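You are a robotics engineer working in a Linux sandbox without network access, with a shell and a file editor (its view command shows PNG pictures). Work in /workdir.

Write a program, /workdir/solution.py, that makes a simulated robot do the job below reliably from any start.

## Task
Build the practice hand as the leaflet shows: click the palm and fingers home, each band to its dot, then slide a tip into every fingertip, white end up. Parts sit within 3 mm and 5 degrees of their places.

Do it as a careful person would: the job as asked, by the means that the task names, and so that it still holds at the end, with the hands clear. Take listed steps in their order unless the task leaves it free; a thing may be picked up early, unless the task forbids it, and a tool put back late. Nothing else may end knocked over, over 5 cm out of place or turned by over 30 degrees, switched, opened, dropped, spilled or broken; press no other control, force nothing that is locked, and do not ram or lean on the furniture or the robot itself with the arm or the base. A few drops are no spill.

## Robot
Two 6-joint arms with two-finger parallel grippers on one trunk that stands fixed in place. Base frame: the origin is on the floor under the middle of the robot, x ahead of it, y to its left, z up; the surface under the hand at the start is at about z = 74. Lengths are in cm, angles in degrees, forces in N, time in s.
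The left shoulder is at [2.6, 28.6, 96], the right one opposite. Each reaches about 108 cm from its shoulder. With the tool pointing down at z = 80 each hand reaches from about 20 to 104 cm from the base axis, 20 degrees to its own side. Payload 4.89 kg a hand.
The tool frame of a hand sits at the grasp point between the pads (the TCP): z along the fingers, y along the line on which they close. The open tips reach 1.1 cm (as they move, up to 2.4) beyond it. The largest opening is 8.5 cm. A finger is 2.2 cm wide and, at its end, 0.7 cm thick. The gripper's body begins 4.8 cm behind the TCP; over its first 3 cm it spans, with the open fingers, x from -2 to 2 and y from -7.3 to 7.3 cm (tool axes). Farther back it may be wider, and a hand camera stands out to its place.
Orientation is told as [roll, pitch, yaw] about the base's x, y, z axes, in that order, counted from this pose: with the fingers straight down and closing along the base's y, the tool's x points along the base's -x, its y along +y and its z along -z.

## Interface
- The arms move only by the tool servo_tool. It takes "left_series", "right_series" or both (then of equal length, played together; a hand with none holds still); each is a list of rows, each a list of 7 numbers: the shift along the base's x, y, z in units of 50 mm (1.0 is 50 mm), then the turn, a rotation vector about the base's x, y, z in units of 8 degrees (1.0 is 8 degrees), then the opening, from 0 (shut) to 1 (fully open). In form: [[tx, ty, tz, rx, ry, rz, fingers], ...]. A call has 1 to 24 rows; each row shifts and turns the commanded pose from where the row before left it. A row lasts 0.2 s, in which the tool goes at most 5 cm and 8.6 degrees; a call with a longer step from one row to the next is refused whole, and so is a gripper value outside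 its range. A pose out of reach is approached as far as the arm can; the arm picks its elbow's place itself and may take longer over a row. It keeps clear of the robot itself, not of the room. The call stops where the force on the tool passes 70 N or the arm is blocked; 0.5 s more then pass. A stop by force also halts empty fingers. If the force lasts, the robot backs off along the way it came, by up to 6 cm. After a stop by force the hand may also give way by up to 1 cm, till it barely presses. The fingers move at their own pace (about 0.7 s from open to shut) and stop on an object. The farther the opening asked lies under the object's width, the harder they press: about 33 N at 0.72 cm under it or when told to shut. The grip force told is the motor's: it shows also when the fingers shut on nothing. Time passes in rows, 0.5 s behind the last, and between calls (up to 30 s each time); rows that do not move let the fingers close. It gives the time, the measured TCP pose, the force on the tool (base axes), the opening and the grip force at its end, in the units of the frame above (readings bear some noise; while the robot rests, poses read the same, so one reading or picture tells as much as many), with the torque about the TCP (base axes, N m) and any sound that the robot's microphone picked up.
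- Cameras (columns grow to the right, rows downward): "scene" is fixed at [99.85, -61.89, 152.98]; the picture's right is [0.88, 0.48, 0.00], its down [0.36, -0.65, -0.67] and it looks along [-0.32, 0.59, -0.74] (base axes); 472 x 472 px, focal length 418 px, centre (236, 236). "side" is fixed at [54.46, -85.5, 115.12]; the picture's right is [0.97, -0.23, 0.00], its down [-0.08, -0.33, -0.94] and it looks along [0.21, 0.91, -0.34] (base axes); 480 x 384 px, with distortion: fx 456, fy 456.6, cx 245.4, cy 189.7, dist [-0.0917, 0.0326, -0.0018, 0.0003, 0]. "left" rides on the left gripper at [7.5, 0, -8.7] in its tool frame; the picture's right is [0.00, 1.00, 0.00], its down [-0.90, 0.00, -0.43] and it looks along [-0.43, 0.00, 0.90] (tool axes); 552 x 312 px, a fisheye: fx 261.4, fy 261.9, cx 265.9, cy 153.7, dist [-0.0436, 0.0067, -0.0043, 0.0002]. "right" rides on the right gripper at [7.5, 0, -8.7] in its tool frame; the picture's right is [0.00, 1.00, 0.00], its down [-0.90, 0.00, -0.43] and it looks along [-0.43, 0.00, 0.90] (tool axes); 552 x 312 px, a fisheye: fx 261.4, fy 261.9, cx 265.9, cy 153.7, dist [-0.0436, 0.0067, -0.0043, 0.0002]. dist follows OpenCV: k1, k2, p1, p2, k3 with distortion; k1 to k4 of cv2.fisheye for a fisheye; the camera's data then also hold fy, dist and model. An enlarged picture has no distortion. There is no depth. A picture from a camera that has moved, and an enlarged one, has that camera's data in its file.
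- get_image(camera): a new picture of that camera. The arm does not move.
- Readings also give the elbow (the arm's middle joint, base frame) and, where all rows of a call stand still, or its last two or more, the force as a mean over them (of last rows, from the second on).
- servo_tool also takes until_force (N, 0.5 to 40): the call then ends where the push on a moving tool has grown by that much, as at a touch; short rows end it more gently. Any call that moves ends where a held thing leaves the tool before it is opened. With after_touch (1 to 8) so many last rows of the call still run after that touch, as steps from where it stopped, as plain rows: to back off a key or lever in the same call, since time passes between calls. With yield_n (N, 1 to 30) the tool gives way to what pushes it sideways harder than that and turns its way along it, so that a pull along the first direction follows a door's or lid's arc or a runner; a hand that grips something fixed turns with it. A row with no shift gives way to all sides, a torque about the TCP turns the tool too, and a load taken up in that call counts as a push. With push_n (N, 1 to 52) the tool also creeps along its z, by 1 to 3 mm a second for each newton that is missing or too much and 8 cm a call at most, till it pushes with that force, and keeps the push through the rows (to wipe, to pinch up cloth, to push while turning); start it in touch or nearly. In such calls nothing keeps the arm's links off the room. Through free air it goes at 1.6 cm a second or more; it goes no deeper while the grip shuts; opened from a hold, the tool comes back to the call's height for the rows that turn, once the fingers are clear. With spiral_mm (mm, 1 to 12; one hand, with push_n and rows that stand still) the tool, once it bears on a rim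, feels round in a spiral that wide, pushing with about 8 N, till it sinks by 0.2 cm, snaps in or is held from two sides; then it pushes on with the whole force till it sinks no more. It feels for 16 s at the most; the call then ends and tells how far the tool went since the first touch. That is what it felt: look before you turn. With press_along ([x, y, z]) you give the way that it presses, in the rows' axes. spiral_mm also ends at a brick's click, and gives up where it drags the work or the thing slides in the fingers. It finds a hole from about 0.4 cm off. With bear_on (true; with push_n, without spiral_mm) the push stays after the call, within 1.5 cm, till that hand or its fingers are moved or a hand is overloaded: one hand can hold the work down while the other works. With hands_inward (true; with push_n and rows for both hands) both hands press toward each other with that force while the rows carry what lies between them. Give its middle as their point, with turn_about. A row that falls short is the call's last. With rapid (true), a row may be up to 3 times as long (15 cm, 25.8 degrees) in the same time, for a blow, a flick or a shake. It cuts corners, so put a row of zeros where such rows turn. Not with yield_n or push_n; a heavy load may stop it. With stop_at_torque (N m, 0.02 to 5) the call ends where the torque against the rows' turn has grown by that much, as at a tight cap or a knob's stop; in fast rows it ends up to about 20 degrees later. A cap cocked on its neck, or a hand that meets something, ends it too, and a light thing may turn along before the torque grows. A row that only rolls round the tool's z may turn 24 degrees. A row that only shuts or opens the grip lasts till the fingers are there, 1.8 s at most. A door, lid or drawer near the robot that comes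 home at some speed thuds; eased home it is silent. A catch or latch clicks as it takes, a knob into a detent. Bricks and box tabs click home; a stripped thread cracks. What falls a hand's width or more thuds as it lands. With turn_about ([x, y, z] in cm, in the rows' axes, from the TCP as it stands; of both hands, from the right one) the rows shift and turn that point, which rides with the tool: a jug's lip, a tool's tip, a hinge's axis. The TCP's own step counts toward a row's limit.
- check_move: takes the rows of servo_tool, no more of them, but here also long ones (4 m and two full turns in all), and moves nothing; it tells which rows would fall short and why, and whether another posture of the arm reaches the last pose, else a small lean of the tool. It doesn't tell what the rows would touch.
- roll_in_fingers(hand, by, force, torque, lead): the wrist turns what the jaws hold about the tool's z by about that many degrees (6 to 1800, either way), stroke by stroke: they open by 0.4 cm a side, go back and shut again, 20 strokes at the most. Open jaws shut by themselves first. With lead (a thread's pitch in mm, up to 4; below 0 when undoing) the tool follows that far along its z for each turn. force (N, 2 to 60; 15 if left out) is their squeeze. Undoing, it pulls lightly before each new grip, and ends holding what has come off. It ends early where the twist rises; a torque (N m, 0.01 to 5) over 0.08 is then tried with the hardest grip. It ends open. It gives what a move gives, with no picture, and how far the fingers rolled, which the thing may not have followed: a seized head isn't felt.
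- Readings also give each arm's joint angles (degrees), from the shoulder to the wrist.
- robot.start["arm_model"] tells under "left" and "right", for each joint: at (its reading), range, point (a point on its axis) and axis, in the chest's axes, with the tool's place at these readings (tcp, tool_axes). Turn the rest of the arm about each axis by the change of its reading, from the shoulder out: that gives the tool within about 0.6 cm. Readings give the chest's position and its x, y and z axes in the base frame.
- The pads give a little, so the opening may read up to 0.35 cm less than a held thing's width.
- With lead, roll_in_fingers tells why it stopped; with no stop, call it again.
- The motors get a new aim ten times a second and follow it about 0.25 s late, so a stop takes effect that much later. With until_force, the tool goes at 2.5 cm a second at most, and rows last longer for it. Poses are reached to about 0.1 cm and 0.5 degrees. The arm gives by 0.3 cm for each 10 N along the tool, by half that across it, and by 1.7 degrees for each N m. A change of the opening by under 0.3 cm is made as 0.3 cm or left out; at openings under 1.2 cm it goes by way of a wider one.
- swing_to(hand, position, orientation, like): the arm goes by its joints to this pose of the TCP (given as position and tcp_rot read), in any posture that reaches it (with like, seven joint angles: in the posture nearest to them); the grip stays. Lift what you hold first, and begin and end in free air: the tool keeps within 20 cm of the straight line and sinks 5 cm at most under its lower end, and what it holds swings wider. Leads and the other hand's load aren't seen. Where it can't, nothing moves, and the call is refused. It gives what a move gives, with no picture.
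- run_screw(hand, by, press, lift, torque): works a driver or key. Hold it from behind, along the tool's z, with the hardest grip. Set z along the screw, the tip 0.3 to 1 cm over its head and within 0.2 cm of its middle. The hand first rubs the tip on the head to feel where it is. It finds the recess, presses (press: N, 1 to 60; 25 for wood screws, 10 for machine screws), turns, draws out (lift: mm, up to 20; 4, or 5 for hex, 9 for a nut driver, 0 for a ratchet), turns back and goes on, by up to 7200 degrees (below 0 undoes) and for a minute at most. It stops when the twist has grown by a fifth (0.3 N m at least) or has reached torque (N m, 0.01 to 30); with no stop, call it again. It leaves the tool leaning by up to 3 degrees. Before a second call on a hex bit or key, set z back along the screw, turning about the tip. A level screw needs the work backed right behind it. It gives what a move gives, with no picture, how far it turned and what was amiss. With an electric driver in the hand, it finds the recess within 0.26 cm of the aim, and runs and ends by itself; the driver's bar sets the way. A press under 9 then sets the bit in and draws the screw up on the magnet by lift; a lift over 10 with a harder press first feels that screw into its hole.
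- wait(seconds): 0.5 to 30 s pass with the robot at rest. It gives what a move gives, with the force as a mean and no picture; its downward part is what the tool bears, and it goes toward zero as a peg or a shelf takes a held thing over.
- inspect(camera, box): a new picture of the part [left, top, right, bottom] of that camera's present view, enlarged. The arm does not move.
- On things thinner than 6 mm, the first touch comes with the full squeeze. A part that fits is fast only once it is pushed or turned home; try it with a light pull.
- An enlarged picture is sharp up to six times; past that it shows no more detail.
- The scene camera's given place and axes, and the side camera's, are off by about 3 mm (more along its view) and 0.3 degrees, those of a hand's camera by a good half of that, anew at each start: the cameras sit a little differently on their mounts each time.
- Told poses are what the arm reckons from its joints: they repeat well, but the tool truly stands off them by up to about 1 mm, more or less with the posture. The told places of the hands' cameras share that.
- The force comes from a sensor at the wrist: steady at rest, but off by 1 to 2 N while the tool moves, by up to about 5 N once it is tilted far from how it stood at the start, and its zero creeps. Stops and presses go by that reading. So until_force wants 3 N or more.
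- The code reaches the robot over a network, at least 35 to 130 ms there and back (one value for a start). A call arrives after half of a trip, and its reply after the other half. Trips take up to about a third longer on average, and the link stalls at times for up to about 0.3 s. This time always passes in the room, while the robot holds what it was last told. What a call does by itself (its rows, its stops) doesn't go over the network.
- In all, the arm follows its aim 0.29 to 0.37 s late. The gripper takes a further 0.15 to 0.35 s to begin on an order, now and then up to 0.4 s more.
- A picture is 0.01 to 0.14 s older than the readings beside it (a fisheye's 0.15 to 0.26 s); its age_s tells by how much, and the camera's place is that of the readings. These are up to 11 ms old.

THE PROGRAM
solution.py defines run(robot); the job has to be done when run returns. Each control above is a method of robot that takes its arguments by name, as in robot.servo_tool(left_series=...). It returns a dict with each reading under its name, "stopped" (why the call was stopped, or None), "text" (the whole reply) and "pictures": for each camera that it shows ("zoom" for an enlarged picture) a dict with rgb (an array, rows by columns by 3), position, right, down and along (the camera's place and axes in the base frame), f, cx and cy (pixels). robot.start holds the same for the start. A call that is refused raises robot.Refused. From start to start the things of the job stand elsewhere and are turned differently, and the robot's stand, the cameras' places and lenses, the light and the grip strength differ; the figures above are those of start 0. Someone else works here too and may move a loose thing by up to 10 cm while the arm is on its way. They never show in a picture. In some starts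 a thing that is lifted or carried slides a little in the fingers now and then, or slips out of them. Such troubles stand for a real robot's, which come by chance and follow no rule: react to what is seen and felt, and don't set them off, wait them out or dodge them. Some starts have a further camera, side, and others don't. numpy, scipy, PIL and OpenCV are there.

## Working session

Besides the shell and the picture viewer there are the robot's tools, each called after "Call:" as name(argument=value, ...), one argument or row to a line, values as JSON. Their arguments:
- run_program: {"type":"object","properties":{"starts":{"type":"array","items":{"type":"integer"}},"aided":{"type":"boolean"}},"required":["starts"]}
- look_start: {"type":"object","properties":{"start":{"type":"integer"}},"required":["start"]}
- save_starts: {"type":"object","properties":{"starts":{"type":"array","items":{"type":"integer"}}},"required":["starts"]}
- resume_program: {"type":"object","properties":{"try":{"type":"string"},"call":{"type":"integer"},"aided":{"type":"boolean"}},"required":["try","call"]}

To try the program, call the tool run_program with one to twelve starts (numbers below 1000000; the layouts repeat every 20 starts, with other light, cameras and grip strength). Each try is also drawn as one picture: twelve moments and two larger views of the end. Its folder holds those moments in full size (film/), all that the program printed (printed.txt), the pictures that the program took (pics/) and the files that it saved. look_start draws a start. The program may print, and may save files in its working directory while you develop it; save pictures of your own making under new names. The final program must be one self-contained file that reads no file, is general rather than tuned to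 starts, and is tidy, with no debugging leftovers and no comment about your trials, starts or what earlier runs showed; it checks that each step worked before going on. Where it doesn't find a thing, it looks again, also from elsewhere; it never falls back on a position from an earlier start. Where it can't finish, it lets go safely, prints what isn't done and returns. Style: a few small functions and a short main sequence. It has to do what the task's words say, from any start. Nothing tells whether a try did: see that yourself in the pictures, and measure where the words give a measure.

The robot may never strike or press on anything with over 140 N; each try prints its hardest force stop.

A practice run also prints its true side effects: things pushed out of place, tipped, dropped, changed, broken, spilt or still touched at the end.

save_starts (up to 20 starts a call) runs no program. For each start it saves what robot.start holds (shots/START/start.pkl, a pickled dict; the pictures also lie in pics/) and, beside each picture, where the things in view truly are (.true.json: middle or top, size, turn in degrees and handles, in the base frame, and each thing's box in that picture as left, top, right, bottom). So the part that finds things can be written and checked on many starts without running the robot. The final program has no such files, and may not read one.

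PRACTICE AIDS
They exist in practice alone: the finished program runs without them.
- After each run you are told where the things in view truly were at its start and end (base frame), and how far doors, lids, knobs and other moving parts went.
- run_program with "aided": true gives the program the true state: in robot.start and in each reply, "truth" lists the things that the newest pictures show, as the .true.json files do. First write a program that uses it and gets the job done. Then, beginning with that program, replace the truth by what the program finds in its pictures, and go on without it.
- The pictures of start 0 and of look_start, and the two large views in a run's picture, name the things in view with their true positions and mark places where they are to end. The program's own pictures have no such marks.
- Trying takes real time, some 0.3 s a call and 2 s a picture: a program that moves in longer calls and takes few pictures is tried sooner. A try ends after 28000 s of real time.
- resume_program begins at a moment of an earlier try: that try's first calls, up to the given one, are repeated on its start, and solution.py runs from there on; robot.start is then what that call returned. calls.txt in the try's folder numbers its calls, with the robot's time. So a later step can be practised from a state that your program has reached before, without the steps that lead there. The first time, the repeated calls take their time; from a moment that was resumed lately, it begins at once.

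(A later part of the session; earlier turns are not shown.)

```bash
cd /workdir/dev; cat p5_look.py p6_grip.py
```

```text
# ---------------------------------------------------------------- finding things

UPRIGHT, FACE_UP, FACE_DOWN = np.eye(4), turn(Y, 90), turn(Y, -90)
TIPS = [f"tip {n}" for n in range(1, 6)]
PARTS = ["palm", "cuff", *FINGERS, *TIPS]
RACKS = {"left": (-5.48, 2.4), "right": (0.05, 1.0)}  # x and z of the seats on each board


def recognise(shape, starts, views, others=(), twists=(0,), spread=(1.0, 15.0), coarse=COARSE):
    """The best fit from several first guesses, each also twisted about its own axis; gives the pose and its merit."""
    results = []
    for T in starts:
        T = fit(shape, T, views, coarse, spread, by_colour=True)[0]
        results += [fit(shape, T @ turn(Z, twist), views, FINE, spread) for twist in twists]
    if not results:
        return None, 0.0
    T = max(results, key=lambda r: r[1] * colour_match(shape, r[0], views)[0])[0]
    T, share = fit(shape, T, views, FINE[2:], spread, others)
    return T, share * min(1.0, colour_shares(shape, T, views, others).min() / 0.25)


def around(point, radius):
    return point[0] - radius, point[0] + radius, point[1] - radius, point[1] + radius


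def within(area, T):
    return area[0] < T[0, 3] < area[1] and area[2] < T[1, 3] < area[3]


def twists_of(name):
    """The turns about its own axis that leave a part's outline much the same."""
    return range(0, 360, 30) if name in FINGERS else (0, 180) if name == "cuff" else (0,)


def nearby(bench, name, T):
    """The known things that may hide a part at pose T."""
    return [(shape_of(n), place) for n, place in bench.places.items()
            if n != name and size(apply(place, shape_of(n).middle) - T[:3, 3]) < shape_of(n).radius + 10]


def search(bench, name, views, area):
    """Where in an area the views show a loose part, in a rack or lying about; gives the pose and its merit."""
    shape, found = shape_of(name), [(None, 0.0)]
    side = "right" if name in TIPS else "left"
    if side + " board" in bench.places and name not in ("cuff", "palm"):
        slots = [bench.places[side + " board"] @ shift(RACKS[side][0], y, RACKS[side][1]) for y in range(-10, 11, 5)]
        taken = [T[:3, 3] for n, T in bench.places.items() if n != name and n in (*FINGERS, *TIPS)]
        slots = [T for T in slots if within(area, T) and all(size(T[:3, 3] - place) > 1 for place in taken)]
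        for T in sorted(slots, key=lambda T: -colour_match(shape, T, views, nearby(bench, name, T))[0])[:2]:
            found.append(recognise(shape, [T], views, nearby(bench, name, T), spread=(0.15, 2.0), coarse=()))
    if max(merit for _, merit in found) < 0.5:
        twins = [apply(T, 1.2 * (shape.corners - shape.middle) + shape.middle) for n, T in bench.places.items()
                 if n != name and shape_of(n) is shape]
        views = [view.without(twins) for view in views]
        tilts = [UPRIGHT, FACE_UP, FACE_DOWN] if name in ("cuff", "palm") else [FACE_UP]
        starts = guesses(shape, [resting(shape, tilt, TABLE + 0.4) for tilt in tilts], views, area, 2 if name in FINGERS else 8)
        if starts:
            found.append(recognise(shape, starts, views, nearby(bench, name, starts[0]), twists_of(name)))
    return max(found, key=lambda f: f[1])


def find_stand(bench):
    """Find the stand, and by it how each hand's camera sits on its mount."""
    shape, flat = SHAPES["stand"], (1, 1, 0.1, 0.2, 0.2, 10)
    bench.park(bench.right)
    for spot in [(68, 5), (68, -15), (68, 25), (50, 5)]:
        wide = bench.look(bench.left, np.r_[spot, TABLE], 62, 46, [(0, 14)])
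        starts = guesses(shape, [shift(0, 0, TABLE)], wide, around(spot, 28), 6, yaws=range(0, 360, 45))
        T, merit = recognise(shape, starts, wide, spread=flat)
        if merit > 0.4:
            break
    else:
        raise Trouble("the stand is not to be seen")
    bench.places["stand"] = T
    for arm in (bench.left, bench.right):
        bench.park(bench.other(arm))
        wishes = [(0, 14), (-75 * arm.outward, 14), (75 * arm.outward, 14), (-45 * arm.outward, 45)]
        views = bench.look(arm, bench.centre + 3 * Z, 13, 25, wishes)
        T, _ = recognise(shape, [bench.places["stand"]], views, twists=range(0, 360, 15), spread=flat)
        told = views[0].pose
        T, share = fit(shape, T, views, (0.5, 0.35) + FINE, flat, calibrate=True)
        if share < 0.5:
            raise Trouble("the stand does not look as it should")
        arm.lens_error = arm.lens_error @ inverse(told) @ views[0].pose
        if arm is bench.left:
            bench.places["stand"] = T
        else:
            arm.bias += bench.centre - T[:3, 3]
            arm.rest()


def find_board(shape, views, spot):
    """The pose of a board near a spot and its merit; a fit with only the long edges right is tried further along them."""
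    starts = guesses(shape, [shift(0, 0, TABLE)], views, around(spot, 16), 4, yaws=range(-48, 49, 6), step=1)
    flat = (3, 3, 0.1, 0.2, 0.2, 10)
    T, merit = recognise(shape, starts, views, spread=flat, coarse=(4, 3, 2, 1.5, 1, 0.6))
    if T is None:
        return T, merit
    starts = [T @ shift(x, y, 0) for x, y in [(0, 0), (-2, 0), (2, 0), (0, -2), (0, 2), (0, -4), (0, 4), (0, -6), (0, 6)]]
    return recognise(shape, starts, views, spread=flat, coarse=(1.5, 1, 0.6))


def survey(bench, side, wanted, again=0):
    """Look over the left (1), middle (0) or right (-1) of the table; note anew the wanted parts and those known there."""
    arm, spot = bench.right if side < 0 else bench.left, bench.centre + [-3 if side else -6, 30 * side, 1]
    bench.park(bench.other(arm))
    views = bench.look(arm, spot, 50, 42, [(-30 * arm.outward, 8 + 20 * again), (60 * arm.outward, 25 - 10 * again), (20 * again, 42)])
    arm.cast = np.median([colour_cast(view.image) for view in views], 0)
    for view in views:
        view.cast = arm.cast
    if side:
        T, merit = find_board(SHAPES[arm.side + " board"], views, spot)
        if merit > 0.45:
            bench.places[arm.side + " board"] = T
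            views += [bench.view(arm, apply(T, [RACKS[arm.side][0], y, 4]), 16) for y in (-6, 6)]
    area = np.clip(around(spot, 27), *(np.repeat(bench.centre[:2] + limit, 2) for limit in ([TABLE_FRONT, -WALL_SIDE], [21, WALL_SIDE])))
    known = [n for n in PARTS if n in bench.places and n not in bench.built and within(around(spot, 20), bench.places[n])]
    for name in {*known, *wanted}:
        bench.places.pop(name, None)
    for name in [n for n in PARTS if n in known or n in wanted]:
        T, merit = search(bench, name, views, area)
        if merit > 0.4:
            bench.places[name] = T


def examine(bench, name):
    """Look closely where a part was seen; gives the views if it is there, and notes its exact pose."""
    shape, T = shape_of(name), bench.places[name]
    middle = apply(T, shape.middle)
    arm = bench.left if middle[1] > bench.centre[1] - 8 else bench.right
    bench.park(bench.other(arm))
    front = heading(T[:3, 0])
    racked = angle(T[:3, 2], Z) < 20 and name not in ("cuff", "palm")
    wishes = ([(front, 45), (front + 70 * arm.outward, 25)] if racked
              else [(-40 * arm.outward, 35), (100 * arm.outward, 35), (20 * arm.outward, 8)])
    views = bench.look(arm, middle, 2 * shape.radius + 2, 27, wishes, nearby(bench, name, T))
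    T, merit = recognise(shape, [T], views, nearby(bench, name, T), (0,) if racked else twists_of(name), (0.3, 4.0), ())
    if merit < 0.62:
        T, merit = search(bench, name, views, around(middle, 4))
    if merit < 0.55:
        del bench.places[name]
        return None
    if name in TIPS and abs(T[2, 0]) > 0.9:  # a lying tip is taken to be level across; the pictures tell little of that
        T = T @ turn(Z, np.degrees(np.arctan(T[2, 1] / T[2, 0])))
    bench.places[name] = T
    return views


def find(bench, name):
    """Make sure where a loose part is; gives close views of it."""
    first = -1 if name in TIPS else 1
    for again, side in [(None, None), *itertools.product((0, 1), (first, 0, -first))]:
        if side is not None:
            survey(bench, side, [name], again)
        views = name in bench.places and examine(bench, name)
        if views:
            return views
    raise Trouble("it is not to be seen")


def follow_stand(bench, arm):
    """See whether the stand has been moved, and move along all that is built on it."""
    shape, old, flat = SHAPES["stand"], bench.places["stand"], (1, 1, 0.02, 0.02, 0.02, 10)
    views = bench.look(arm, bench.centre + Z, 36, 40, [(-20 * arm.outward, 35), (-70 * arm.outward, 35)])
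    for start in (old, *guesses(shape, [pose(old[:3, :3], TABLE * Z)], views, around(bench.centre, 13), 1, yaws=(0,))):
        built = [(shape_of(name), start @ inverse(old) @ bench.places[name]) for name in bench.built]
        T, merit = recognise(shape, [start], views, built, range(-30, 31, 10), flat)
        if merit > 0.45:
            break
    else:
        raise Trouble("the stand is not to be seen")
    if size(gap(old, T)[0]) > 0.25:
        if "palm" in bench.built:  # it hides the post, and tells the turn better than the disc
            palm = inverse(old) @ bench.places["palm"]
            T = recognise(SHAPES["palm"], [T @ palm], views, twists=range(-30, 31, 10), spread=flat, coarse=())[0] @ inverse(palm)
        for name in ("stand", *bench.built):
            bench.places[name] = T @ inverse(old) @ bench.places[name]


# ---------------------------------------------------------------- grips

Grip = collections.namedtuple("Grip", "tool width opening cost builds")  # tool: its pose in the part's frame
STANDOFF, AHEAD = 5.0, 6.0  # how far from a part an open hand looks at it, and how far before its place a part is looked at


def grip_family(frames, width, depths, builds, cost=0.0, tilts=(0,), slides=(0,), margins=(1.4, 0.7)):
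    """Grips round frames (z the way in, y the way that the jaws close, the origin between the pads), each both ways round."""
    for (frame, extra), depth, tilt, slide, margin, flip in itertools.product(frames, depths, tilts, slides, margins, (0, 180)):
        tool = frame @ turn(Y, tilt) @ shift(slide, 0, depth - pad_reach(width)) @ turn(Z, flip)
        penalty = cost + extra + 0.25 * abs(depths[0] - depth) + 0.004 * abs(tilt) + 0.1 * abs(slide) + 0.1 * (margins[0] - margin)
        yield Grip(tool, width, min(WIDEST, width + margin), penalty, builds)


@functools.cache
def grips_of(name):
    """The grips that fit on a part. Those from above, by its front and back, can build it in."""
    def above(z, y=0.0):
        return shift(0, y, z) @ turn(Z, 90) @ DOWN

    def beside(z, roll):
        return shift(0, 0, z) @ turn(Z, roll) @ turn(Y, 90)

    if name == "cuff":
        options = dict(depths=(0.75, 0.4, 0.1), builds=True, tilts=(0, 20, -20))
        grips = [*grip_family([(above(1.1), 0)], 4.6, slides=(0, 0.5, -0.5), **options),
                 *grip_family([(above(1.1) @ turn(Z, 90), 0.2)], 6.0, **options),
                 *grip_family([(beside(1.1, roll) @ turn(Z, 90), 0) for roll in range(0, 360, 90)], 2.2, (-0.5,), False)]
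    elif name == "palm":
        wrist = [(beside(z, side + roll), 0.008 * abs(roll) + 0.5 * (0.1 - z)) for side in (0, 180) for roll in range(-30, 31, 10) for z in (0.1, -0.2)]
        grips = [*grip_family([(above(7.6, y), 0.1 * abs(y - 0.3)) for y in (0.3, -1.2, 1.8)], 2.9, (1.0,), True, tilts=(0, 20, -20), margins=(1.7, 1.0)),
                 *grip_family(wrist, 5.25, (1.0, 0.6, 0.3), False, tilts=(0, 20, -20), margins=(1.2, 0.6))]
    elif name in FINGERS:
        _, length, radius = FINGERS[name]
        rolls = range(0, 360, 10)
        grips = [*grip_family([(above(length - BED_LENGTH), 0)], 1.94 * radius, (1.7, 1.2), True, tilts=(0, 12, -12), slides=(0, 0.3, -0.3)),
                 *grip_family([(beside(z, roll), 0.05 * (z - 1.2)) for roll in rolls for z in (1.2, 0.42 * length)], 2.04 * radius,
                              (0.7, 0.45, 0.25), False, tilts=(0, 25, -25)),
                 *grip_family([(shift(0, 0, -0.7) @ turn(Z, 90), 0.2)], PEG_KEY[2], (0.45,), False, margins=(1.4,))]
        if length + 1.4 < WIDEST - 1:
            grips += grip_family([(beside(length / 2 - 0.7, roll) @ turn(Z, 90), 0) for roll in rolls], length + 1.37, (0.65,), False,
                                 slides=(0, 0.4, -0.4, 0.7, -0.7), margins=(1.4,))
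    else:
        # lying flat, a tip is caught only by the corners of leaning pads; level pads ride up over it
        corners = [(beside(z, side) @ turn(Y, lean) @ shift(np.copysign(1.1, lean), 0, 0), 0.2 + 0.004 * abs(lean) + 0.1 * abs(z - 1.2))
                   for z in (0.6, 1.2, 1.8) for side in (0, 180) for lean in (20, -20, 35, -35)]
        grips = [*grip_family([(above(4.0), 0)], 0.17, (1.1, 0.8), True, tilts=(0, 10, -10, 20, -20), slides=(0, 0.35, -0.35), margins=(1.15,)),
                 *grip_family([(beside(1.0, side), 0) for side in (0, 180)], 1.1, (0.9,), False, margins=(1.2,)),
                 *grip_family(corners, 1.1, (0.3,), False, margins=(1.1, 0.5))]
    skin = shape_of(name).skin
    return [g for g in grips if box_gap(hand_boxes(g.opening), g.tool, skin) > 0.12 and box_gap(hand_boxes(g.width), g.tool, skin) > -0.16]


def goal_of(bench, name):
    """Where a part belongs, the name of what it goes onto, and how deep it goes."""
    if name in ("cuff", "palm"):
        base, offset, depth = ("stand", (0, 0, 1.6), 4.6) if name == "cuff" else ("stand", (0, 0, 3.8), 2.4)
    elif name in FINGERS:
        base, offset, depth = "palm", SOCKETS[name], 1.4
    else:
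        base = bench.built.get(name) or next(finger for finger in TIP_ORDER if finger not in bench.built.values())
        offset, depth = (NAIL_BED - SLOT_WIDTH / 2, 0, FINGERS[base][1] - BED_LENGTH - SLOT_DEPTH), SLOT_DEPTH
    return bench.places[base] @ shift(offset), base, depth


def mouth_of(bench, name):
    """A point just over the place where a part begins to go in."""
    goal, _, depth = goal_of(bench, name)
    return apply(goal, [0, 0, 0.6 + (0 if name in FINGERS else depth)])


def build_merit(bench, arm, name, tool, width, points, spare=1.0):
    """How well a hand can set a part in its place when it holds it so (tool: its pose in the part's frame); 0 if not at all.
    A plan asks for some spare room and reach, since the part never sits just as planned."""
    goal, _, depth = goal_of(bench, name)
    low, high, front = (goal @ shift(x, 0, z) @ tool for x, z in [(0, 0), (0, depth + 0.6), (-AHEAD, depth + 1.5)])
    room = min(bench.room(hand_boxes(min(WIDEST, width + 1.1), width), T, points) for T in (low, high))
    if room <= 0.1 * spare or angle(tool[:3, 2], -Z) > 45 or not all(bench.reaches(arm, shift(spare, 0, spare) @ T) for T in (high, front)):
        return 0.0
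    seen = visible(mouth_of(bench, name)[None], high @ arm.mount, nearby(bench, name, goal))[0]
    return min(room, 0.5) + 0.3 * seen + 0.1 * bench.reaches(arm, shift(0, 0, STANDOFF + 1) @ low)


def hands_apart(one, other):
    """How far two hands on the same part stay from each other; below 0 if the arms cannot bring them together so."""
    if not 60 < angle(one.tool[:3, 2], other.tool[:3, 2]) < 140:
        return -1.0
    points = apply(one.tool, box_points(hand_boxes(one.opening, one.width), 5).reshape(-1, 3))
    return box_gap(hand_boxes(other.opening, other.width), other.tool, points)


def ranked_grips(bench, arm, name, rooms):
    """An arm's grips on a part, given the room round each, with their merits: over 2 if the arm can build the part in
    with it, about 1 if the other hand can take over for that. The best come first."""
    grips, points = grips_of(name), bench.obstacles(but=[name])
    takeovers = [g for g in grips if g.builds and build_merit(bench, bench.other(arm), name, g.tool, g.width, points)]
    ranked, passable = [], 0
    for merit, g in sorted(((min(room, 0.5) - g.cost, g) for g, room in zip(grips, rooms) if room > 0.1), key=lambda r: -r[0]):
        building = g.builds and build_merit(bench, arm, name, g.tool, g.width, points)
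        if building:
            merit += 2 + building
        elif passable < 30 and any(hands_apart(g, other) > 0.3 for other in takeovers):
            merit, passable = merit + 0.8, passable + 1
        ranked.append((merit, g))
    return sorted(ranked, key=lambda r: -r[0])


def best_pick(bench, name):
    """The merit, arm and grip of the best way to pick a part up."""
    T, points = bench.places[name], bench.obstacles(but=[name])
    points = points[np.linalg.norm(points - T[:3, 3], axis=1) < 32]
    raised = shift(0, 0, 0.5 * (name in TIPS and angle(T[:3, 2], Z) > 60)) @ T
    rooms = [min(bench.room(hand_boxes(g.opening, g.width), raised @ g.tool @ shift(0, 0, -back), points) for back in (0, 2.5))
             if angle((T @ g.tool)[:3, 2], -Z) < 50 else -1 for g in grips_of(name)]
    choices = [(-9, None, None)]
    for arm in (bench.left, bench.right):
        crossing = max(0, arm.outward * (bench.centre[1] - T[1, 3]))
        usable = ((merit, g) for merit, g in ranked_grips(bench, arm, name, rooms)[:200]
                  if all(bench.reaches(arm, T @ g.tool @ shift(0, 0, -back)) for back in (0, STANDOFF))
                  and bench.apart(arm, T @ g.tool, bench.other(arm).parking))
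        for merit, g in itertools.islice(usable, 12):
            strain = 0.003 * angle((T @ g.tool)[:3, 2], -Z) + 0.0005 * abs(arm.posture(T @ g.tool)[5]) + 0.02 * crossing
            choices.append((merit - strain, arm, g))
    return max(choices, key=lambda c: c[0])


def ways_out(bench, skin, points, lengths):
    """Level steps of these lengths that would bring a part (points on it) into the open and nearer to the middle, the best first."""
    walls, scored = KDTree(points[points[:, 2] > skin[:, 2].min() + 0.4]), []
    for bearing in range(0, 360, 15):
        way = turn(Z, bearing)[:3, 0]
        crowding = [np.mean(np.maximum(1 - walls.query(skin[::3] + length * way)[0] / 3.5, 0) ** 2) for length in range(7)]
        for length in lengths:
            x, y, _ = skin.mean(0) + length * way - bench.centre
            if x > TABLE_FRONT + 4:
                scored.append((-crowding[length] - 2 * max(crowding[:length + 1]) - 0.003 * (2 * length + np.hypot(x + 12, y)), length * way))
    return best_of(scored, 50)


def shoves(bench, name):
    """Ways (arm, pose of the shut hand, step) to shove a part into the open, the best first.
    The hand drags a tip by its top and pushes other parts from behind."""
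    skin, points, boxes = apply(bench.places[name], shape_of(name).skin), bench.obstacles(but=[name]), hand_boxes(0)
    middle, points = skin.mean(0), points[np.linalg.norm(points - skin[0], axis=1) < 35]
    for step in ways_out(bench, skin, points, (1, 2) if name in TIPS else (2, 4, 6)):
        for lean, aside, yaw in itertools.product((0, 30), (0, 0.25, -0.25), range(0, 360, 30)):
            T = turn(Z, heading(step) + yaw) @ turn(Y, lean) @ DOWN @ shift(1.1 * (lean > 0), 0, -pad_reach(0))
            if name in TIPS:
                T = shift(apply(bench.places[name], [0, 0, 2 + 4 * aside]) + 0.1 * Z) @ T
            else:
                T = shift(middle + aside * shape_of(name).radius * np.cross(Z, unit(step)) - 0.5 * (middle[2] - skin[:, 2].min()) * Z) @ T
                while box_gap(boxes, T, skin) < 0.3:
                    T = shift(-0.4 * unit(step)) @ T
            stops = [shift(0, 0, 3) @ T, T, shift(step / 2) @ T, shift(step) @ T]
            if all(bench.room(boxes, stop, points) > 0.05 + 0.1 * (name not in TIPS) for stop in stops):
                yield from ((arm, T, step) for arm in (bench.left, bench.right)[::1 if middle[1] > bench.centre[1] - 8 else -1]
                            if all(bench.reaches(arm, stop) for stop in stops) and bench.apart(arm, T, bench.other(arm).parking))
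```

```bash
cd /workdir/dev; cat p7_build.py
```

```text
# ---------------------------------------------------------------- picking up and handing over


def creep(arm, target, force, step=0.3):
    """Go straight to a pose in short rows; tells whether the hand met something on the way."""
    return bool(arm.move(target, step, until_force=force))


def part_view(bench, arm, name, T):
    shape = shape_of(name)
    return bench.view(arm, apply(T, shape.middle), 2 * shape.radius + 2)


def sideways(shape, T, view, others):
    """How far across a view's line of sight a thing at about pose T really stands, and the merit of that."""
    line = unit(apply(T, shape.middle) - view.pose[:3, 3])
    steps = np.mgrid[-0.3:0.31:0.06, -0.3:0.31:0.06].reshape(2, -1).T @ view.pose[:3, :2].T
    scores = colour_match(shape, T, [view], others, steps) - 0.2 * np.linalg.norm(steps, axis=1)
    starts = [T, shift(steps[scores.argmax()]) @ T, fit(shape, T, [view], (0.4, 0.3), (0.1, 0.01), others)[0]]
    seen, merit = recognise(shape, starts, [view], others, spread=(0.1, 0.01), coarse=())
    step = gap(T, seen)[0]
    return step - (step @ line) * line, merit


def flat_in_jaws(arm, view):
    """The pose in the hand of a plate that is held by its faces: midway between the dark pads in the hand's own view."""
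    lattice = np.mgrid[1.1:1.2, -0.9:0.9:0.005, 0.5:2.1:0.2].T[:, :, 0]
    pixels = view.project(apply(arm.tool, lattice)).astype(np.float32)
    slope = np.gradient(cv2.remap(cv2.GaussianBlur(view.image, (0, 0), 1), pixels, None, cv2.INTER_CUBIC).mean((0, 2)))
    apart = round((arm.opening + 0.26) / 0.005)
    y = lattice[0, (np.minimum(slope[:-apart], 0) * np.maximum(slope[apart:], 0)).argmin() + apart // 2, 1]
    normal, up = np.sign(arm.in_hand[1, 0]) * Y, unit(arm.in_hand[:3, 2] * [1, 0, 1])
    return pose(np.array([normal, np.cross(up, normal), up]).T, [arm.in_hand[0, 3], y, arm.in_hand[2, 3]])


def slipped_poses(arm, shape, views, others):
    """The likeliest poses of a held part that has slid in the jaws or swung there, mostly as its weight turns it."""
    lever = apply(arm.tool @ arm.in_hand, shape.middle) - apply(arm.tool, 1.5 * Z)
    sense = np.copysign(1, np.cross(lever, -Z) @ arm.tool[:3, 1])
    slides, tries = np.mgrid[-1.2:1.21:0.12, 0:1, -1.2:1.7:0.12].reshape(3, -1).T, []
    for swing in sense * np.arange(-24, 61, 3):
        T, shifts = arm.tool @ shift(1.5 * Z) @ turn(Y, swing) @ shift(-1.5 * Z) @ arm.in_hand, slides @ arm.tool[:3, :3].T
        scores = np.mean([edge_match(shape, T, view, others, shifts) for view in views], 0)
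        scores = scores * colour_match(shape, T, views, others, shifts) ** 0.5 - 0.04 * np.linalg.norm(slides, axis=1)
        tries.append((scores.max() - 0.0007 * abs(swing), shift(shifts[scores.argmax()]) @ T))
    return best_of(tries, 3)


def settle(arm, views, others):
    """Note how the held part sits in the jaws; the hand's own view comes first."""
    shape, spread, twists = arm.load(), (0.2, 0.2, 0.2, 2.0, 2.0, 5.0), (0, -7, 7) if arm.holds in FINGERS else (0,)
    if arm.width < 0.5:
        arm.in_hand, views, spread = flat_in_jaws(arm, views[0]), views[1:], (0.003, 0.2, 0.2, 2.0, 0.02, 0.02)
    T, merit = recognise(shape, [arm.tool @ arm.in_hand], views, others, twists, spread, coarse=())
    slid, slid_merit = recognise(shape, slipped_poses(arm, shape, views, others), views, others, twists, spread, coarse=())
    if max(merit, slid_merit) < 0.4:
        raise Trouble("it does not sit in the jaws as it should")
    arm.in_hand = inverse(arm.tool) @ (slid if slid_merit > merit + 0.015 else T)


def check_hold(bench, arm):
    """Make sure that a hand still holds its part and, unless its camera sees that edge-on, how."""
    arm.rest()
    if arm.is_empty():
        raise Trouble("it has slipped out")
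    if arm.width > 0.5:
        T = arm.tool @ arm.in_hand
        view, others = part_view(bench, arm, arm.holds, T), nearby(bench, arm.holds, T)
        step, merit = sideways(arm.load(), T, view, others)
        if merit < 0.35 or size(step) > 0.4:
            settle(arm, [view], others)


def present_grip(arm):
    return Grip(inverse(arm.in_hand), arm.opening, min(WIDEST, arm.width + 1.1), 0.0, False)


def take(bench, arm, name, grip, T):
    """Bring a hand to a part at about pose T, look once more, and shut the jaws on it."""
    arm.set_grip(grip.opening)
    bench.go(arm, T @ grip.tool @ shift(0, 0, -STANDOFF))
    arm.rest()
    giver, shape, view = bench.other(arm), shape_of(name), part_view(bench, arm, name, T)
    if giver.holds:
        settle(giver, [part_view(bench, giver, name, T), view], nearby(bench, name, T))
        shape, T = giver.load(), giver.tool @ giver.in_hand
        if hands_apart(present_grip(giver), grip) < -0.1:
            raise Trouble("it has shifted in the jaws")
    step, merit = sideways(shape, T, view, nearby(bench, name, T))
    if merit < 0.4 and not giver.holds:
        raise Trouble("it is no longer where it was")
    T = shift(step * (merit > 0.3)) @ T
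    target = T @ grip.tool
    arm.move(target @ shift(0, 0, 1.5 - STANDOFF), 1.0)
    creep(arm, target, 5)
    arrived = size(gap(arm.tool, target)[0]) < 0.45
    if arrived:
        arm.set_grip(0)
    if not arrived or not grip.width / 2 < arm.opening < grip.width + 0.5:
        arm.set_grip(grip.opening)
        arm.move(target @ shift(0, 0, -STANDOFF), 1.0)
        raise Trouble("the jaws missed it" if arrived else "something is in the way of the jaws")
    arm.holds, arm.in_hand, arm.width = name, inverse(arm.tool) @ T, grip.width


def let_go(arm, back=STANDOFF):
    arm.set_grip(min(WIDEST, arm.width + 1.1))
    arm.holds = None
    arm.move(arm.tool @ shift(0, 0, -back), 1.0)


def shove(bench, name):
    """Move a part that no grip fits on away from what is round it."""
    arm, T, step = next(shoves(bench, name), [None] * 3)
    if arm is None:
        raise Trouble("no grip fits on it, and there is no room to shove it")
    bench.park(bench.other(arm))
    arm.set_grip(0)
    bench.go(arm, shift(0, 0, 3) @ T)
    touched = creep(arm, shift(0, 0, -0.4 * (name in TIPS)) @ T, 3, 0.15)
    if name in TIPS:
        arm.play([arm.row()] * 3 + [arm.row(step / 20)] * 20, push_n=3, press_along=[0, 0, -1])
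    elif not touched:
        creep(arm, shift(step) @ T, 6)
    bench.places[name] = shift(step * 0.7) @ bench.places[name]
    arm.move(shift(3 * Z - 0.3 * unit(step)) @ arm.tool, 1.0)


def pick(bench, name):
    """Find a part and lift it; gives the arm that holds it."""
    for _ in range(3):
        find(bench, name)
        _, arm, grip = best_pick(bench, name)
        if arm:
            break
        shove(bench, name)
    else:
        raise Trouble("no grip fits on it")
    bench.park(bench.other(arm))
    take(bench, arm, name, grip, bench.places[name])
    del bench.places[name]
    arm.move(shift(0, 0, 4) @ arm.tool, 0.7)
    check_hold(bench, arm)
    return arm


def meeting(bench, giver, grip):
    """A pose of the held part at which the other hand can take it with a grip, or None."""
    taker, held = bench.other(giver), inverse(giver.in_hand)
    one, two = held[:3, 2], grip.tool[:3, 2]
    across, up = giver.outward * unit(two - one), -unit(one + two)
    level = pose(np.array([np.cross(across, up), across, up]), 0) @ shift(-(held[:3, 3] + grip.tool[:3, 3]) / 2)
    points = bench.obstacles()
    for yaw, pitch, before, height in sorted(itertools.product((0, 25, -25), (0, -20), (8, 11, 14), (9, 13, 18, 24)),
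                                             key=lambda c: abs(c[0]) + abs(c[1]) + 1.5 * c[2] + c[3]):
        T = shift(bench.centre[0] - before, bench.centre[1] / 2, TABLE + height) @ turn(Z, yaw) @ turn(Y, pitch) @ level
        hands = [(giver, giver.boxes(), T @ held),
                 *((taker, hand_boxes(grip.opening), T @ grip.tool @ shift(0, 0, -back)) for back in (0, STANDOFF))]
        if (all(bench.room(boxes, tool, points) > BERTH and bench.reaches(arm, tool) for arm, boxes, tool in hands)
                and bench.apart(giver, T @ held, T @ grip.tool)):
            return T
    return None


def hand_over(bench, giver):
    """Let the other hand take the part with a more useful grip; gives that arm."""
    taker, name = bench.other(giver), giver.holds
    held = present_grip(giver)
    for _, grip in ranked_grips(bench, taker, name, [hands_apart(held, g) - 0.1 for g in grips_of(name)])[:60]:
        T = meeting(bench, giver, grip)
        if T is not None:
            break
    else:
        raise Trouble("the other hand cannot take it")
    bench.park(taker)
    bench.go(giver, T @ held.tool)
    check_hold(bench, giver)
    take(bench, taker, name, grip, giver.tool @ giver.in_hand)
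    let_go(giver, STANDOFF + 2)
    check_hold(bench, taker)
    return taker


def put_down(bench, arm):
    """Lay the held part on a free spot before the stand, coming from so high that it may hang any way."""
    points, boxes, height = bench.obstacles(arm), arm.boxes(), 2 * shape_of(arm.holds).radius + 3
    spots = [shift(bench.centre + [x, y, height]) @ turn(Z, yaw) @ DOWN
             for x in (-13, -10) for y in (0, 6, -6, 12, -12) for yaw in (0, 90, -90)]
    spots = [(box_gap(boxes, shift(0, 0, 4 - height) @ T, points), T) for T in spots if bench.reaches(arm, T)]
    for T in best_of(spots, 1):
        bench.go(arm, T)
    creep(arm, shift(0, 0, TABLE + 2.4 - arm.tool[2, 3]) @ arm.tool, 4, 0.2)
    let_go(arm)


# ---------------------------------------------------------------- building in


def joint_views(bench, arm, name, shape, T, point, width):
    """This hand's and the other's picture of a part at about pose T, each set right by what takes the part."""
    base = goal_of(bench, name)[1]
    views = [bench.view(a, point, width) for a in (arm, bench.other(arm))]
    others, merits = nearby(bench, base, bench.places[base]) + [(shape, T)], []
    for view in views:
        step, merit = sideways(shape_of(base), bench.places[base], view, others)
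        view.pose = shift(-step * (merit > 0.4)) @ view.pose
        merits.append(merit)
    if max(merits) < 0.45:
        raise Trouble(f"the {base} is not where it was")
    return views


def measure(bench, arm, point, width):
    """See with both hands' cameras how the held part stands to its place."""
    arm.rest()
    if arm.is_empty():
        raise Trouble("it has slipped out")
    T = arm.tool @ arm.in_hand
    settle(arm, joint_views(bench, arm, arm.holds, arm.load(), T, point, width), nearby(bench, arm.holds, T))


def push(arm, force, **options):
    arm.play([arm.row()] * 8, push_n=force, press_along=[0, 0, -1], **options)


def sink(arm, level, force):
    """Push the held part on down, past whatever catches lightly; tells whether the hand gets to a level."""
    while True:
        before = arm.tool[2, 3]
        push(arm, force)
        left = arm.tool[2, 3] - level
        if left < 0.35 or before - arm.tool[2, 3] < 0.15:
            return left < 0.35


def can_build(bench, arm):
    return build_merit(bench, arm, arm.holds, inverse(arm.in_hand), arm.width, bench.obstacles(), spare=0) > 0


def is_home(T, goal):
    return size(gap(T, goal)[0]) < 0.22 and angle(T[:3, 2], goal[:3, 2]) < 4


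def insert(bench, arm, attempt):
    """Bring the held part before its place, line it up and push it in."""
    name, observer, arm.heard = arm.holds, bench.other(arm), ""
    (goal, base, depth), mouth = goal_of(bench, name), mouth_of(bench, name)
    width = 14 if base == "stand" else 9 if base == "palm" else 7

    def tool_at(ahead, height):
        return goal @ shift(-ahead, 0, height) @ inverse(arm.in_hand)

    bench.park(observer)
    bench.go(arm, tool_at(AHEAD, depth + 1.5))
    if not bench.aim(observer, mouth, 34, (-(45, 25, 65)[attempt % 3] * observer.outward, 65), nearby(bench, name, goal)):
        raise Trouble("the other hand cannot watch")
    measure(bench, arm, mouth + goal[:3, :3] @ [-AHEAD / 2, 0, 2], width + 8)
    if not can_build(bench, arm):
        raise Trouble("it has slid too far in the jaws")
    arm.move(tool_at(AHEAD, depth + 1.2), 0.5)
    bed = 0.15 * (name in TIPS)  # a tip comes down just off the nail bed and then slides along it
    blocked = creep(arm, tool_at(bed, depth + 0.7), 4)
    for lean in () if blocked else (0.3, 0.6, 0.9):
        measure(bench, arm, mouth, width)
        over, home = tool_at(-lean * bed, depth + 0.25), tool_at(-0.2 * bed, 0)
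        arm.follow(arm.line(arm.tool, over, 0.1) + arm.line(over, home, 0.15), until_force=4)
        if sink(arm, home[2, 3], 10 if name in RUBBER else 5):
            return
        arm.move(shift(0, 0, max(0.4, gap(arm.tool, tool_at(0, depth + 0.7))[0][2])) @ arm.tool, 0.4)
        arm.move(shift(-bed * goal[:3, 0]) @ arm.tool)
    arm.move(shift(0.5 * Z - AHEAD * goal[:3, 0]) @ arm.tool, 0.7)
    raise Trouble("it does not go in")


def click_home(bench, arm):
    """Push a rubber part that sits in its place till it snaps: in the grip, and failing that from above."""
    name, goal = arm.holds, goal_of(bench, arm.holds)[0]
    for force in (24, 30):
        if "snap" not in arm.heard:
            push(arm, force)
    top = apply(goal, shape_of(name).corners)[:, 2].max()
    upright = shift(*goal[:2, 3], top + pad_reach(0)) @ turn(Z, heading(arm.tool[:3, 1]) - 90) @ DOWN
    let_go(arm)
    if "snap" not in arm.heard:
        bench.go(arm, shift(0, 0, 2) @ upright)
        arm.set_grip(0)
        creep(arm, shift(0, 0, -0.3) @ upright, 4, 0.15)
        push(arm, 38)
        arm.move(shift(0, 0, 4) @ upright, 1.0)


def check_built(bench, name, arm):
    """Look at a part that has been let go in its place; if it is not home, note it as loose."""
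    shape, goal, mouth = shape_of(name), goal_of(bench, name)[0], mouth_of(bench, name)
    others = nearby(bench, name, goal)
    for wish in (None, 10, 70):
        if wish:
            bench.aim(bench.other(arm), mouth, 34, (wish * arm.outward, 65), others)
        arm.rest()
        views = joint_views(bench, arm, name, shape, goal, mouth + Z, 14 if name in ("cuff", "palm") else 9)
        T, merit = recognise(shape, [goal @ shift(0, 0, z) for z in (0, 0.4, 0.8)], views, others, spread=(0.2, 2.0), coarse=())
        if merit > 0.45 and is_home(T, goal) or "snap" in arm.heard:
            bench.places[name], bench.built[name] = goal, goal_of(bench, name)[1]
            return
    if merit > 0.45:
        bench.places[name] = T
    raise Trouble("it has not stayed in its place")


# ---------------------------------------------------------------- the job


def recover(bench, regrip):
    """After a mishap: see what the hands still hold and where the stand is. With regrip, a held part is put down."""
    for arm in (bench.left, bench.right):
        if arm.holds:
            arm.rest()
            if arm.is_empty():
                arm.holds = None
            elif regrip:
                put_down(bench, arm)
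    free, busy = (bench.right, bench.left) if bench.left.holds else (bench.left, bench.right)
    bench.park(free)
    bench.park(busy)
    follow_stand(bench, free)


def next_tip(bench):
    """The tip to take next: one that needs no handing over, and of those the farthest to the right."""
    loose = [name for name in TIPS if name not in bench.built]
    known = sorted((name for name in loose if name in bench.places), key=lambda name: bench.places[name][1, 3])
    return next((name for name in known if best_pick(bench, name)[0] > 1.5), (known or loose)[0])


def fetch(bench, name):
    """Get a part into a hand that can build it in; gives that arm."""
    arm = next((arm for arm in (bench.left, bench.right) if arm.holds), None) or pick(bench, name)
    for _ in range(4):
        if can_build(bench, arm):
            return arm
        arm = hand_over(bench, arm)
    raise Trouble("no hand gets a good grip on it")


def install(bench, name):
    """Put a part in its place, starting afresh after each mishap."""
    for attempt in range(9):
        try:
            if attempt:
                recover(bench, regrip=attempt % 3 == 0 and name not in TIPS)
            arm = fetch(bench, name)
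            insert(bench, arm, attempt)
            if name in RUBBER:
                click_home(bench, arm)
            else:
                let_go(arm)
            return check_built(bench, name, arm)
        except Trouble as trouble:
            print(f"{name}: {trouble}")
    raise Trouble(f"the {name} could not be put in")


def stand_clear(bench):
    """Let go of what a hand may still hold, and take both hands away."""
    for arm in sorted((bench.left, bench.right), key=lambda arm: bool(arm.holds)):
        try:
            if arm.holds:
                put_down(bench, arm)
            bench.park(arm)
        except Trouble as trouble:
            print(trouble)


def run(robot):
    bench = Bench(robot)
    try:
        find_stand(bench)
        survey(bench, 1, ["palm", "cuff", *FINGERS])
        survey(bench, -1, TIPS)
        for name in ("cuff", "palm", *FINGERS):
            install(bench, name)
        for _ in TIPS:
            install(bench, next_tip(bench))
    except Trouble as trouble:
        print(f"{trouble}; not done:", ", ".join(name for name in PARTS if name not in bench.built))
    stand_clear(bench)
```

```bash
cd /workdir/dev; cat lib.py; echo ------; cat dbg.py; echo ------; cat e4.py; echo -----; cat drop.py; echo -----; cat pd.py; echo -----; cat mkres.py; cat b2.py; cat show.sh; ls; nproc
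```

```text
"""everything in final form, for offline work"""
for f in ('p0_geom','p1_shape','p2_view','p2c_find','p2b_parts','p3_arm','p4_bench','p5_look','p6_grip','p7_build'): exec(open(f'/workdir/dev/{f}.py').read())
import pickle,time
from util import *
np.set_printoptions(precision=3, suppress=True, linewidth=160)
def draw(items, v, scale=1.0, label=''):
    im = cv2.resize(v.image[..., ::-1].clip(0,255).astype(np.uint8),None,fx=scale,fy=scale,interpolation=cv2.INTER_CUBIC if scale>1 else cv2.INTER_AREA)
    for shape,T in items:
        for p in v.project(outline(shape, T, v, (), False)[0]): cv2.circle(im, tuple(np.round(((p+.5)*scale-.5) * 16).astype(int)), 9, (255, 255, 0), -1, cv2.LINE_AA, 4)
    cv2.putText(im,label,(3,14),0,0.5,(0,255,255),1)
    return im
def rpy(T): return Rotation.from_matrix(T[:3,:3]).as_euler('xyz',degrees=True)
def views6(s,names,side='L'):
    e,cast,_=pickle.load(open('/workdir/dev/cal6.pkl','rb'))[s][side]; d=data(s)[0]
    return [View(d[n],camera_pose(d[n])@e,cast) for n in names if n in d]
S9=[4,13,14,15,16,17,18,19]
def toview(d):
    v=View.__new__(View); v.__dict__.update(d); v.image=v.image.astype(np.float32); v.masks={}; return v
def load9(s):
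    L,P=pickle.load(open(f'/workdir/runs/009_start{s}/views.pkl','rb')); return [[toview(d) for d in vs] for vs in L],P
class FakeRobot:
    def __init__(s,n): s.start=start(n)
def rec(run,n):
    d=pickle.load(open(f'/workdir/runs/{run}/v{n:03d}.pkl','rb')); d['views']=[toview(v) for v in d['views']]; d['others']=[(SHAPES[a],b) for a,b in d['others']]; return d
def state(run,n):
    d=pickle.load(open(f'/workdir/runs/{run}/state{n:03d}.pkl','rb')); b=Bench(FakeRobot(0)); b.places,b.built=d['places'],d['built']
    for a in (b.left,b.right): a.__dict__.update(d['arms'][a.side])
    return b
def topview(b,name,extra=(),span=14,px=500):
    """top view round a part: obstacles coloured by height"""
    c=apply(b.places[name],shape_of(name).middle); im=np.full((px,px,3),255,np.uint8); k=px/2/span
    def uv(p): return np.c_[px/2-(p[:,1]-c[1])*k,px/2-(p[:,0]-c[0])*k].round().astype(int)
    P=b.obstacles(but=[name]); P=P[np.argsort(P[:,2])]
    for p,z in zip(uv(P),P[:,2]): g=int(max(0,225-(z-74)*35)); cv2.circle(im,tuple(p),2,(g,g,g),-1)
    for p in uv(apply(b.places[name],shape_of(name).skin)): cv2.circle(im,tuple(p),1,(0,0,255),-1)
    for pts,col in extra:
        for p in uv(pts): cv2.circle(im,tuple(p),1,col,-1)
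    return im
def picviews(run,idx,arm):
    import glob,json
    fs=sorted(glob.glob(f'/workdir/runs/{run}/pics/*_zoom.png'),key=lambda f:int(f.split('/')[-1].split('_')[0])); out=[]
    for i in idx:
        p=json.load(open(fs[i][:-3]+'json')); p['rgb']=cv2.imread(fs[i])[...,::-1]; out.append(View(p,shift(arm.bias)@camera_pose(p)@arm.lens_error,arm.cast))
    return out
------


# ================================================================ development hooks
import pickle, time as _time, traceback
np.set_printoptions(precision=2, suppress=True, linewidth=170)
def rpy(T): return Rotation.from_matrix(T[:3,:3]).as_euler('xyz',degrees=True)
def draw(items, v, name, others=()):
    im = v.image[..., ::-1].clip(0,255).astype(np.uint8).copy(); im[v.open==0]=im[v.open==0]//2+60
    for shape,T in items:
        for p in v.project(outline(shape, T, v, others, False)[0]): cv2.circle(im, tuple(np.round(p * 16).astype(int)), 9, (255, 255, 0), -1, cv2.LINE_AA, 4)
    cv2.imwrite(name+'.jpg',im)
TN={'palm':'practice palm','cuff':'gold wrist cuff','thumb':'practice thumb','stand':'hand stand'}
import sys
CNT=[0]; B=[]
_init=Bench.__init__
def init(self,robot): _init(self,robot); B.append(self)
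Bench.__init__=init
_recognise=recognise; _play=Arm.play; _note=Arm.note
def tag(): return '/'.join(f.name for f in traceback.extract_stack() if f.name in('pick','take','check_hold','hand_over','measure','insert','click_home','check_built','recover','put_down','follow_stand','push','examine','survey','verify','seat','press','creep','find_stand','sideways','settle','shove'))
def recognise(shape,starts,views,others=(),*a,**k):
    T,m=_recognise(shape,starts,views,others,*a,**k); t=tag()
    if T is not None and not('survey' in t or 'find_stand' in t):
        CNT[0]+=1; d=gap(starts[0]@shift(shape.middle),T@shift(shape.middle))
        print(f'[{CNT[0]}] {t} merit {m:.2f} moved {d[0]} {d[1]}',[a.opening for a in (B[0].left,B[0].right) if a.holds])
        if 'examine' not in t:
            nm={id(v.corners):k for k,v in SHAPES.items()}
            pickle.dump(dict(tag=t,name=nm[id(shape.corners)],squash=(shape.edges,shape.triangles),starts=starts,T=T,merit=m,others=[(nm[id(a.corners)],b) for a,b in others],tools={a.side:(a.tool,a.opening) for a in (B[0].left,B[0].right)},views=[dict(v.__dict__,masks={},image=v.image.round().astype(np.uint8)) for v in views]),open(f'v{CNT[0]:03d}.pkl','wb'))
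            for i,v in enumerate(views): draw([(shape,T)],v,f'v{CNT[0]:03d}_{i}',others)
    return T,m
def play(self,rows,**o):
    before=self.tool; r=_play(self,rows,**o)
    if o or r or (not np.any(np.array(rows)[:,:6]) and self.grip==0):
        x=self.reply['text']; extra=' | '.join(l for l in x.split('\n') if not l.startswith(('left_','right_','chest','time','left joints','right joints')))
        print(f"  t{self.reply['time']:.0f} {tag()} {self.side} {len(rows)} {o} went {gap(before,self.tool)[0]} at {self.tool[:3,3]} F {self.force} open {self.opening} {self.reply[self.side+'_gripper_force']} {extra[:200].replace('the force on the tool changed by as much as was asked; the commanded pose now lies on the row','FORCE')}")
    return r
Arm.play=play

def _tinit(self,*a):
    Exception.__init__(self,*a); b=B[0] if B else None
    if b: pickle.dump(dict(places=b.places,built=b.built,arms={x.side:{k:v for k,v in x.__dict__.items() if k not in('robot','lens','reply')} for x in (b.left,b.right)}),open(f'state{CNT[0]:03d}.pkl','wb'))
Trouble.__init__=_tinit
------
_install=install; _run=run
def install(b,n): print('=====',n); return _install(b,n)
class Quiet:
    def __init__(s): s.f=open('log.txt','w')
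    def write(s,x): s.f.write(x); s.f.flush()
    def flush(s): pass
def run(robot):
    out=sys.stdout; sys.stdout=Quiet()
    try: _run(robot)
    except Exception: traceback.print_exc(file=sys.stdout)
    sys.stdout=out; L=open('log.txt').read().split('\n')
    print(' | '.join(l[:110] for l in L if l and not l.startswith(('[',' ','=')))[:600], '| built',len(B[0].built))
-----

# deliberate drops: each part is let go with some chance after a random carried distance
_rng=np.random.default_rng(); PLAN={n:(_rng.uniform(5,55) if _rng.random()<PDROP(n) else 1e9) for n in PARTS}
_play2=Arm.play
def play2(self,rows,**o):
    if self.holds and not o and not B[0].other(self).holds and PLAN[self.holds]<1e8:
        d=np.cumsum([5*size(r[:3]) for r in rows])
        if d[-1]>PLAN[self.holds] and self.grip==0:
            k=int(np.searchsorted(d,PLAN[self.holds])); PLAN[self.holds]=1e9; op=min(1,(self.width+2)/8.5)
            rest=(rows[k:]+[self.row()]*4)[:4]
            _play2(self,rows[:k]+[r[:6]+[op] for r in rest]); print(f'DROP {self.holds} {self.tool[:3,3].round(0)}'); _play2(self,[self.row()]*2); return 'dropped'
        PLAN[self.holds]-=d[-1]
    return _play2(self,rows,**o)
Arm.play=play2
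_go=Bench.go
def run(robot):
    out=sys.stdout; sys.stdout=Quiet()
    try: _run(robot)
    except Exception: traceback.print_exc(file=sys.stdout)
    sys.stdout=out; L=open('log.txt').read().split('\n')
    L=[l[:60] for l in L if l and not l.startswith(('[',' ','=')) and '(dropped)' not in l]
    print(' | '.join(k+"+"*(len(list(g))-1) for k,g in itertools.groupby(L))[:900], '| built',len(B[0].built))
-----
PDROP=lambda n:0.9 if 'tip' in n else 0.6
-----
"""mkres.py RUN STATE body.py : dev build that restores a saved Bench and runs body's main(bench)"""
import sys,base64,pickle,subprocess,glob
run,n,body=sys.argv[1:4]
f=sorted(glob.glob(f'/workdir/runs/{run}/state*.pkl'))[-1] if n=='last' else f'/workdir/runs/{run}/state{int(n):03d}.pkl'
open('/tmp/res.py','w').write(f'''
import base64
STATE=pickle.loads(base64.b64decode({base64.b64encode(open(f,'rb').read())!r}))
def _run(robot):
    b=Bench.__new__(Bench); B.append(b); b.places,b.built=STATE['places'],STATE['built']
    for side in ('left','right'):
        a=Arm.__new__(Arm); a.__dict__.update(STATE['arms'][side]); a.robot=robot; setattr(b,side,a)
        a.lens=robot.get_image(camera=side)['pictures'][side]; a.rest()
    main(b)
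''')
subprocess.run(['./mk.sh','dbg.py','e4.py','/tmp/res.py',body]); print(f)
def main(b):
    name=next(n for n in PARTS if n not in b.built)
    try: install(b,name)
    finally: stand_clear(b)
#!/bin/sh
# show.sh run from to
sed -n "\#$2#,\#$3#p" /workdir/runs/$1/log.txt | sed -e "s/, 'press_along': \[0, 0, -1\]//; s/array//g; s/'s line, as far along as the tool got//; s/build_in/B/; s/until_force/u/; s/\['stopped'.*//; s/measure/m/; s/sideways\(.*\) \[[-0. ]*\] /sw\1 /" | cut -c1-160
b1.py
b2.py
b3.py
b4.py
base0.py
board6.pkl
c_stat.py
cal6.pkl
dbg.py
drop.py
e1.py
e2.py
e3.py
e4.py
eye4L.pkl
fitdev.py
kin_t.py
lib.py
m_board.py
m_finger.py
m_palm.py
m_palm2.py
m_palm3.py
m_palm4.py
m_stand.py
m_tip.py
mk.sh
mkres.py
mont.py
p0_geom.py
p1_shape.py
p2_view.py
p2b_parts.py
p2c_find.py
p3_arm.py
p4_bench.py
p5_look.py
p6_grip.py
p7_build.py
palm6.pkl
palmT4.pkl
palmfit.pkl
pd.py
places20.pkl
shapefit.py
show.sh
t_b.py
t_cal.py
t_find.py
t_g.py
t_l.py
t_l2.py
t_m.py
t_p.py
t_palm.py
t_q.py
t_r.py
t_s.py
thumbfit.pkl
util.py
2
```

```bash
cd /workdir; ls runs | tail -30; ls runs/026_start64 | head -30; ls runs/026_start64/pics | tail -8; tail -30 runs/026_start64/log.txt | cut -c1-220
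```

```text
016_start2
016_start3
016_start8
017_start10
017_start14
017_start23
017_start5
018_start21
018_start26
018_start29
018_start30
018_start32
018_start38
019_start41
019_start42
019_start49
019_start52
020_start52
021_start49
022_start49
023_start44
023_start47
023_start53
023_start56
024_start56
025_start56
026_start55
026_start58
026_start64
026_start73
calls.txt
film
film.png
log.txt
pics
printed.txt
solution.py
state036.pkl
state062.pkl
state119.pkl
state123.pkl
state126.pkl
state127.pkl
state131.pkl
state132.pkl
state133.pkl
state137.pkl
state138.pkl
v002.pkl
v002_0.jpg
v003.pkl
v003_0.jpg
v004.pkl
v004_0.jpg
v005.pkl
v005_0.jpg
v006.pkl
v006_0.jpg
v006_1.jpg
v007.pkl
989_zoom.json
989_zoom.png
990_zoom.json
990_zoom.png
994_zoom.json
994_zoom.png
998_zoom.json
998_zoom.png
  t926 insert left 2 {} went [-0.01  0.01  0.  ] at [60.57 12.69 97.52] F [ 0.2 -0.5 -0.2] open 0.0 29.9 
little: the left hand did not get to its place (dropped)
[120] recover/follow_stand merit 0.71 moved [ 0.01 -0.04  0.01] [-0.    0.   -0.07] []
[121] pick/examine merit 0.11 moved [-0.02 -0.07  0.02] [140.18 -72.59  81.06] []
[122] pick/examine merit 0.05 moved [-0.08  0.14  0.25] [1.01 1.61 0.38] []
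[123] pick/examine merit 0.13 moved [ 0.13 -0.24  1.25] [  18.76 -116.52  -15.14] []
little: it is not to be seen
[124] recover/follow_stand merit 0.70 moved [ 0.01 -0.03  0.01] [ 0.    0.   -0.17] []
[125] pick/examine merit 0.11 moved [ 0.   -0.03 -0.15] [ 92.22 -48.4   53.42] []
[126] pick/examine merit 0.12 moved [-0.61  0.    0.91] [ -6.59 151.77   2.67] []
little: it is not to be seen
[127] recover/follow_stand merit 0.71 moved [ 0.03 -0.03  0.01] [ 0.    0.   -0.18] []
little: it is not to be seen
[128] recover/follow_stand merit 0.71 moved [ 0.03 -0.02  0.01] [ 0.   -0.   -0.11] []
[129] pick/examine merit 0.12 moved [0.01 0.02 0.05] [ 92.8  -48.63  54.07] []
[130] pick/examine merit 0.04 moved [-0.08  0.15  0.12] [ 1.46  1.95 -2.71] []
[131] pick/examine merit 0.12 moved [ 0.5  -0.8   1.24] [-89.14 -76.9  -28.02] []
little: it is not to be seen
[132] recover/follow_stand merit 0.70 moved [ 0.02 -0.03  0.01] [ 0.   -0.   -0.16] []
little: it is not to be seen
[133] recover/follow_stand merit 0.72 moved [ 0.02 -0.03  0.  ] [ 0.   -0.   -0.11] []
little: it is not to be seen
[134] recover/follow_stand merit 0.70 moved [ 0.02 -0.02  0.01] [ 0.    0.   -0.13] []
[135] pick/examine merit 0.13 moved [0.01 0.02 0.12] [ 92.44 -48.46  57.6 ] []
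[136] pick/examine merit 0.04 moved [-0.    0.14  0.05] [ 1.89  1.31 -0.68] []
[137] pick/examine merit 0.13 moved [ 0.12 -0.24  0.97] [  16.13 -137.62  -12.13] []
little: it is not to be seen
[138] recover/follow_stand merit 0.71 moved [ 0.03 -0.01  0.01] [ 0.   -0.   -0.13] []
little: it is not to be seen
the little could not be put in; not done: little, tip 1, tip 2, tip 3, tip 4, tip 5
```

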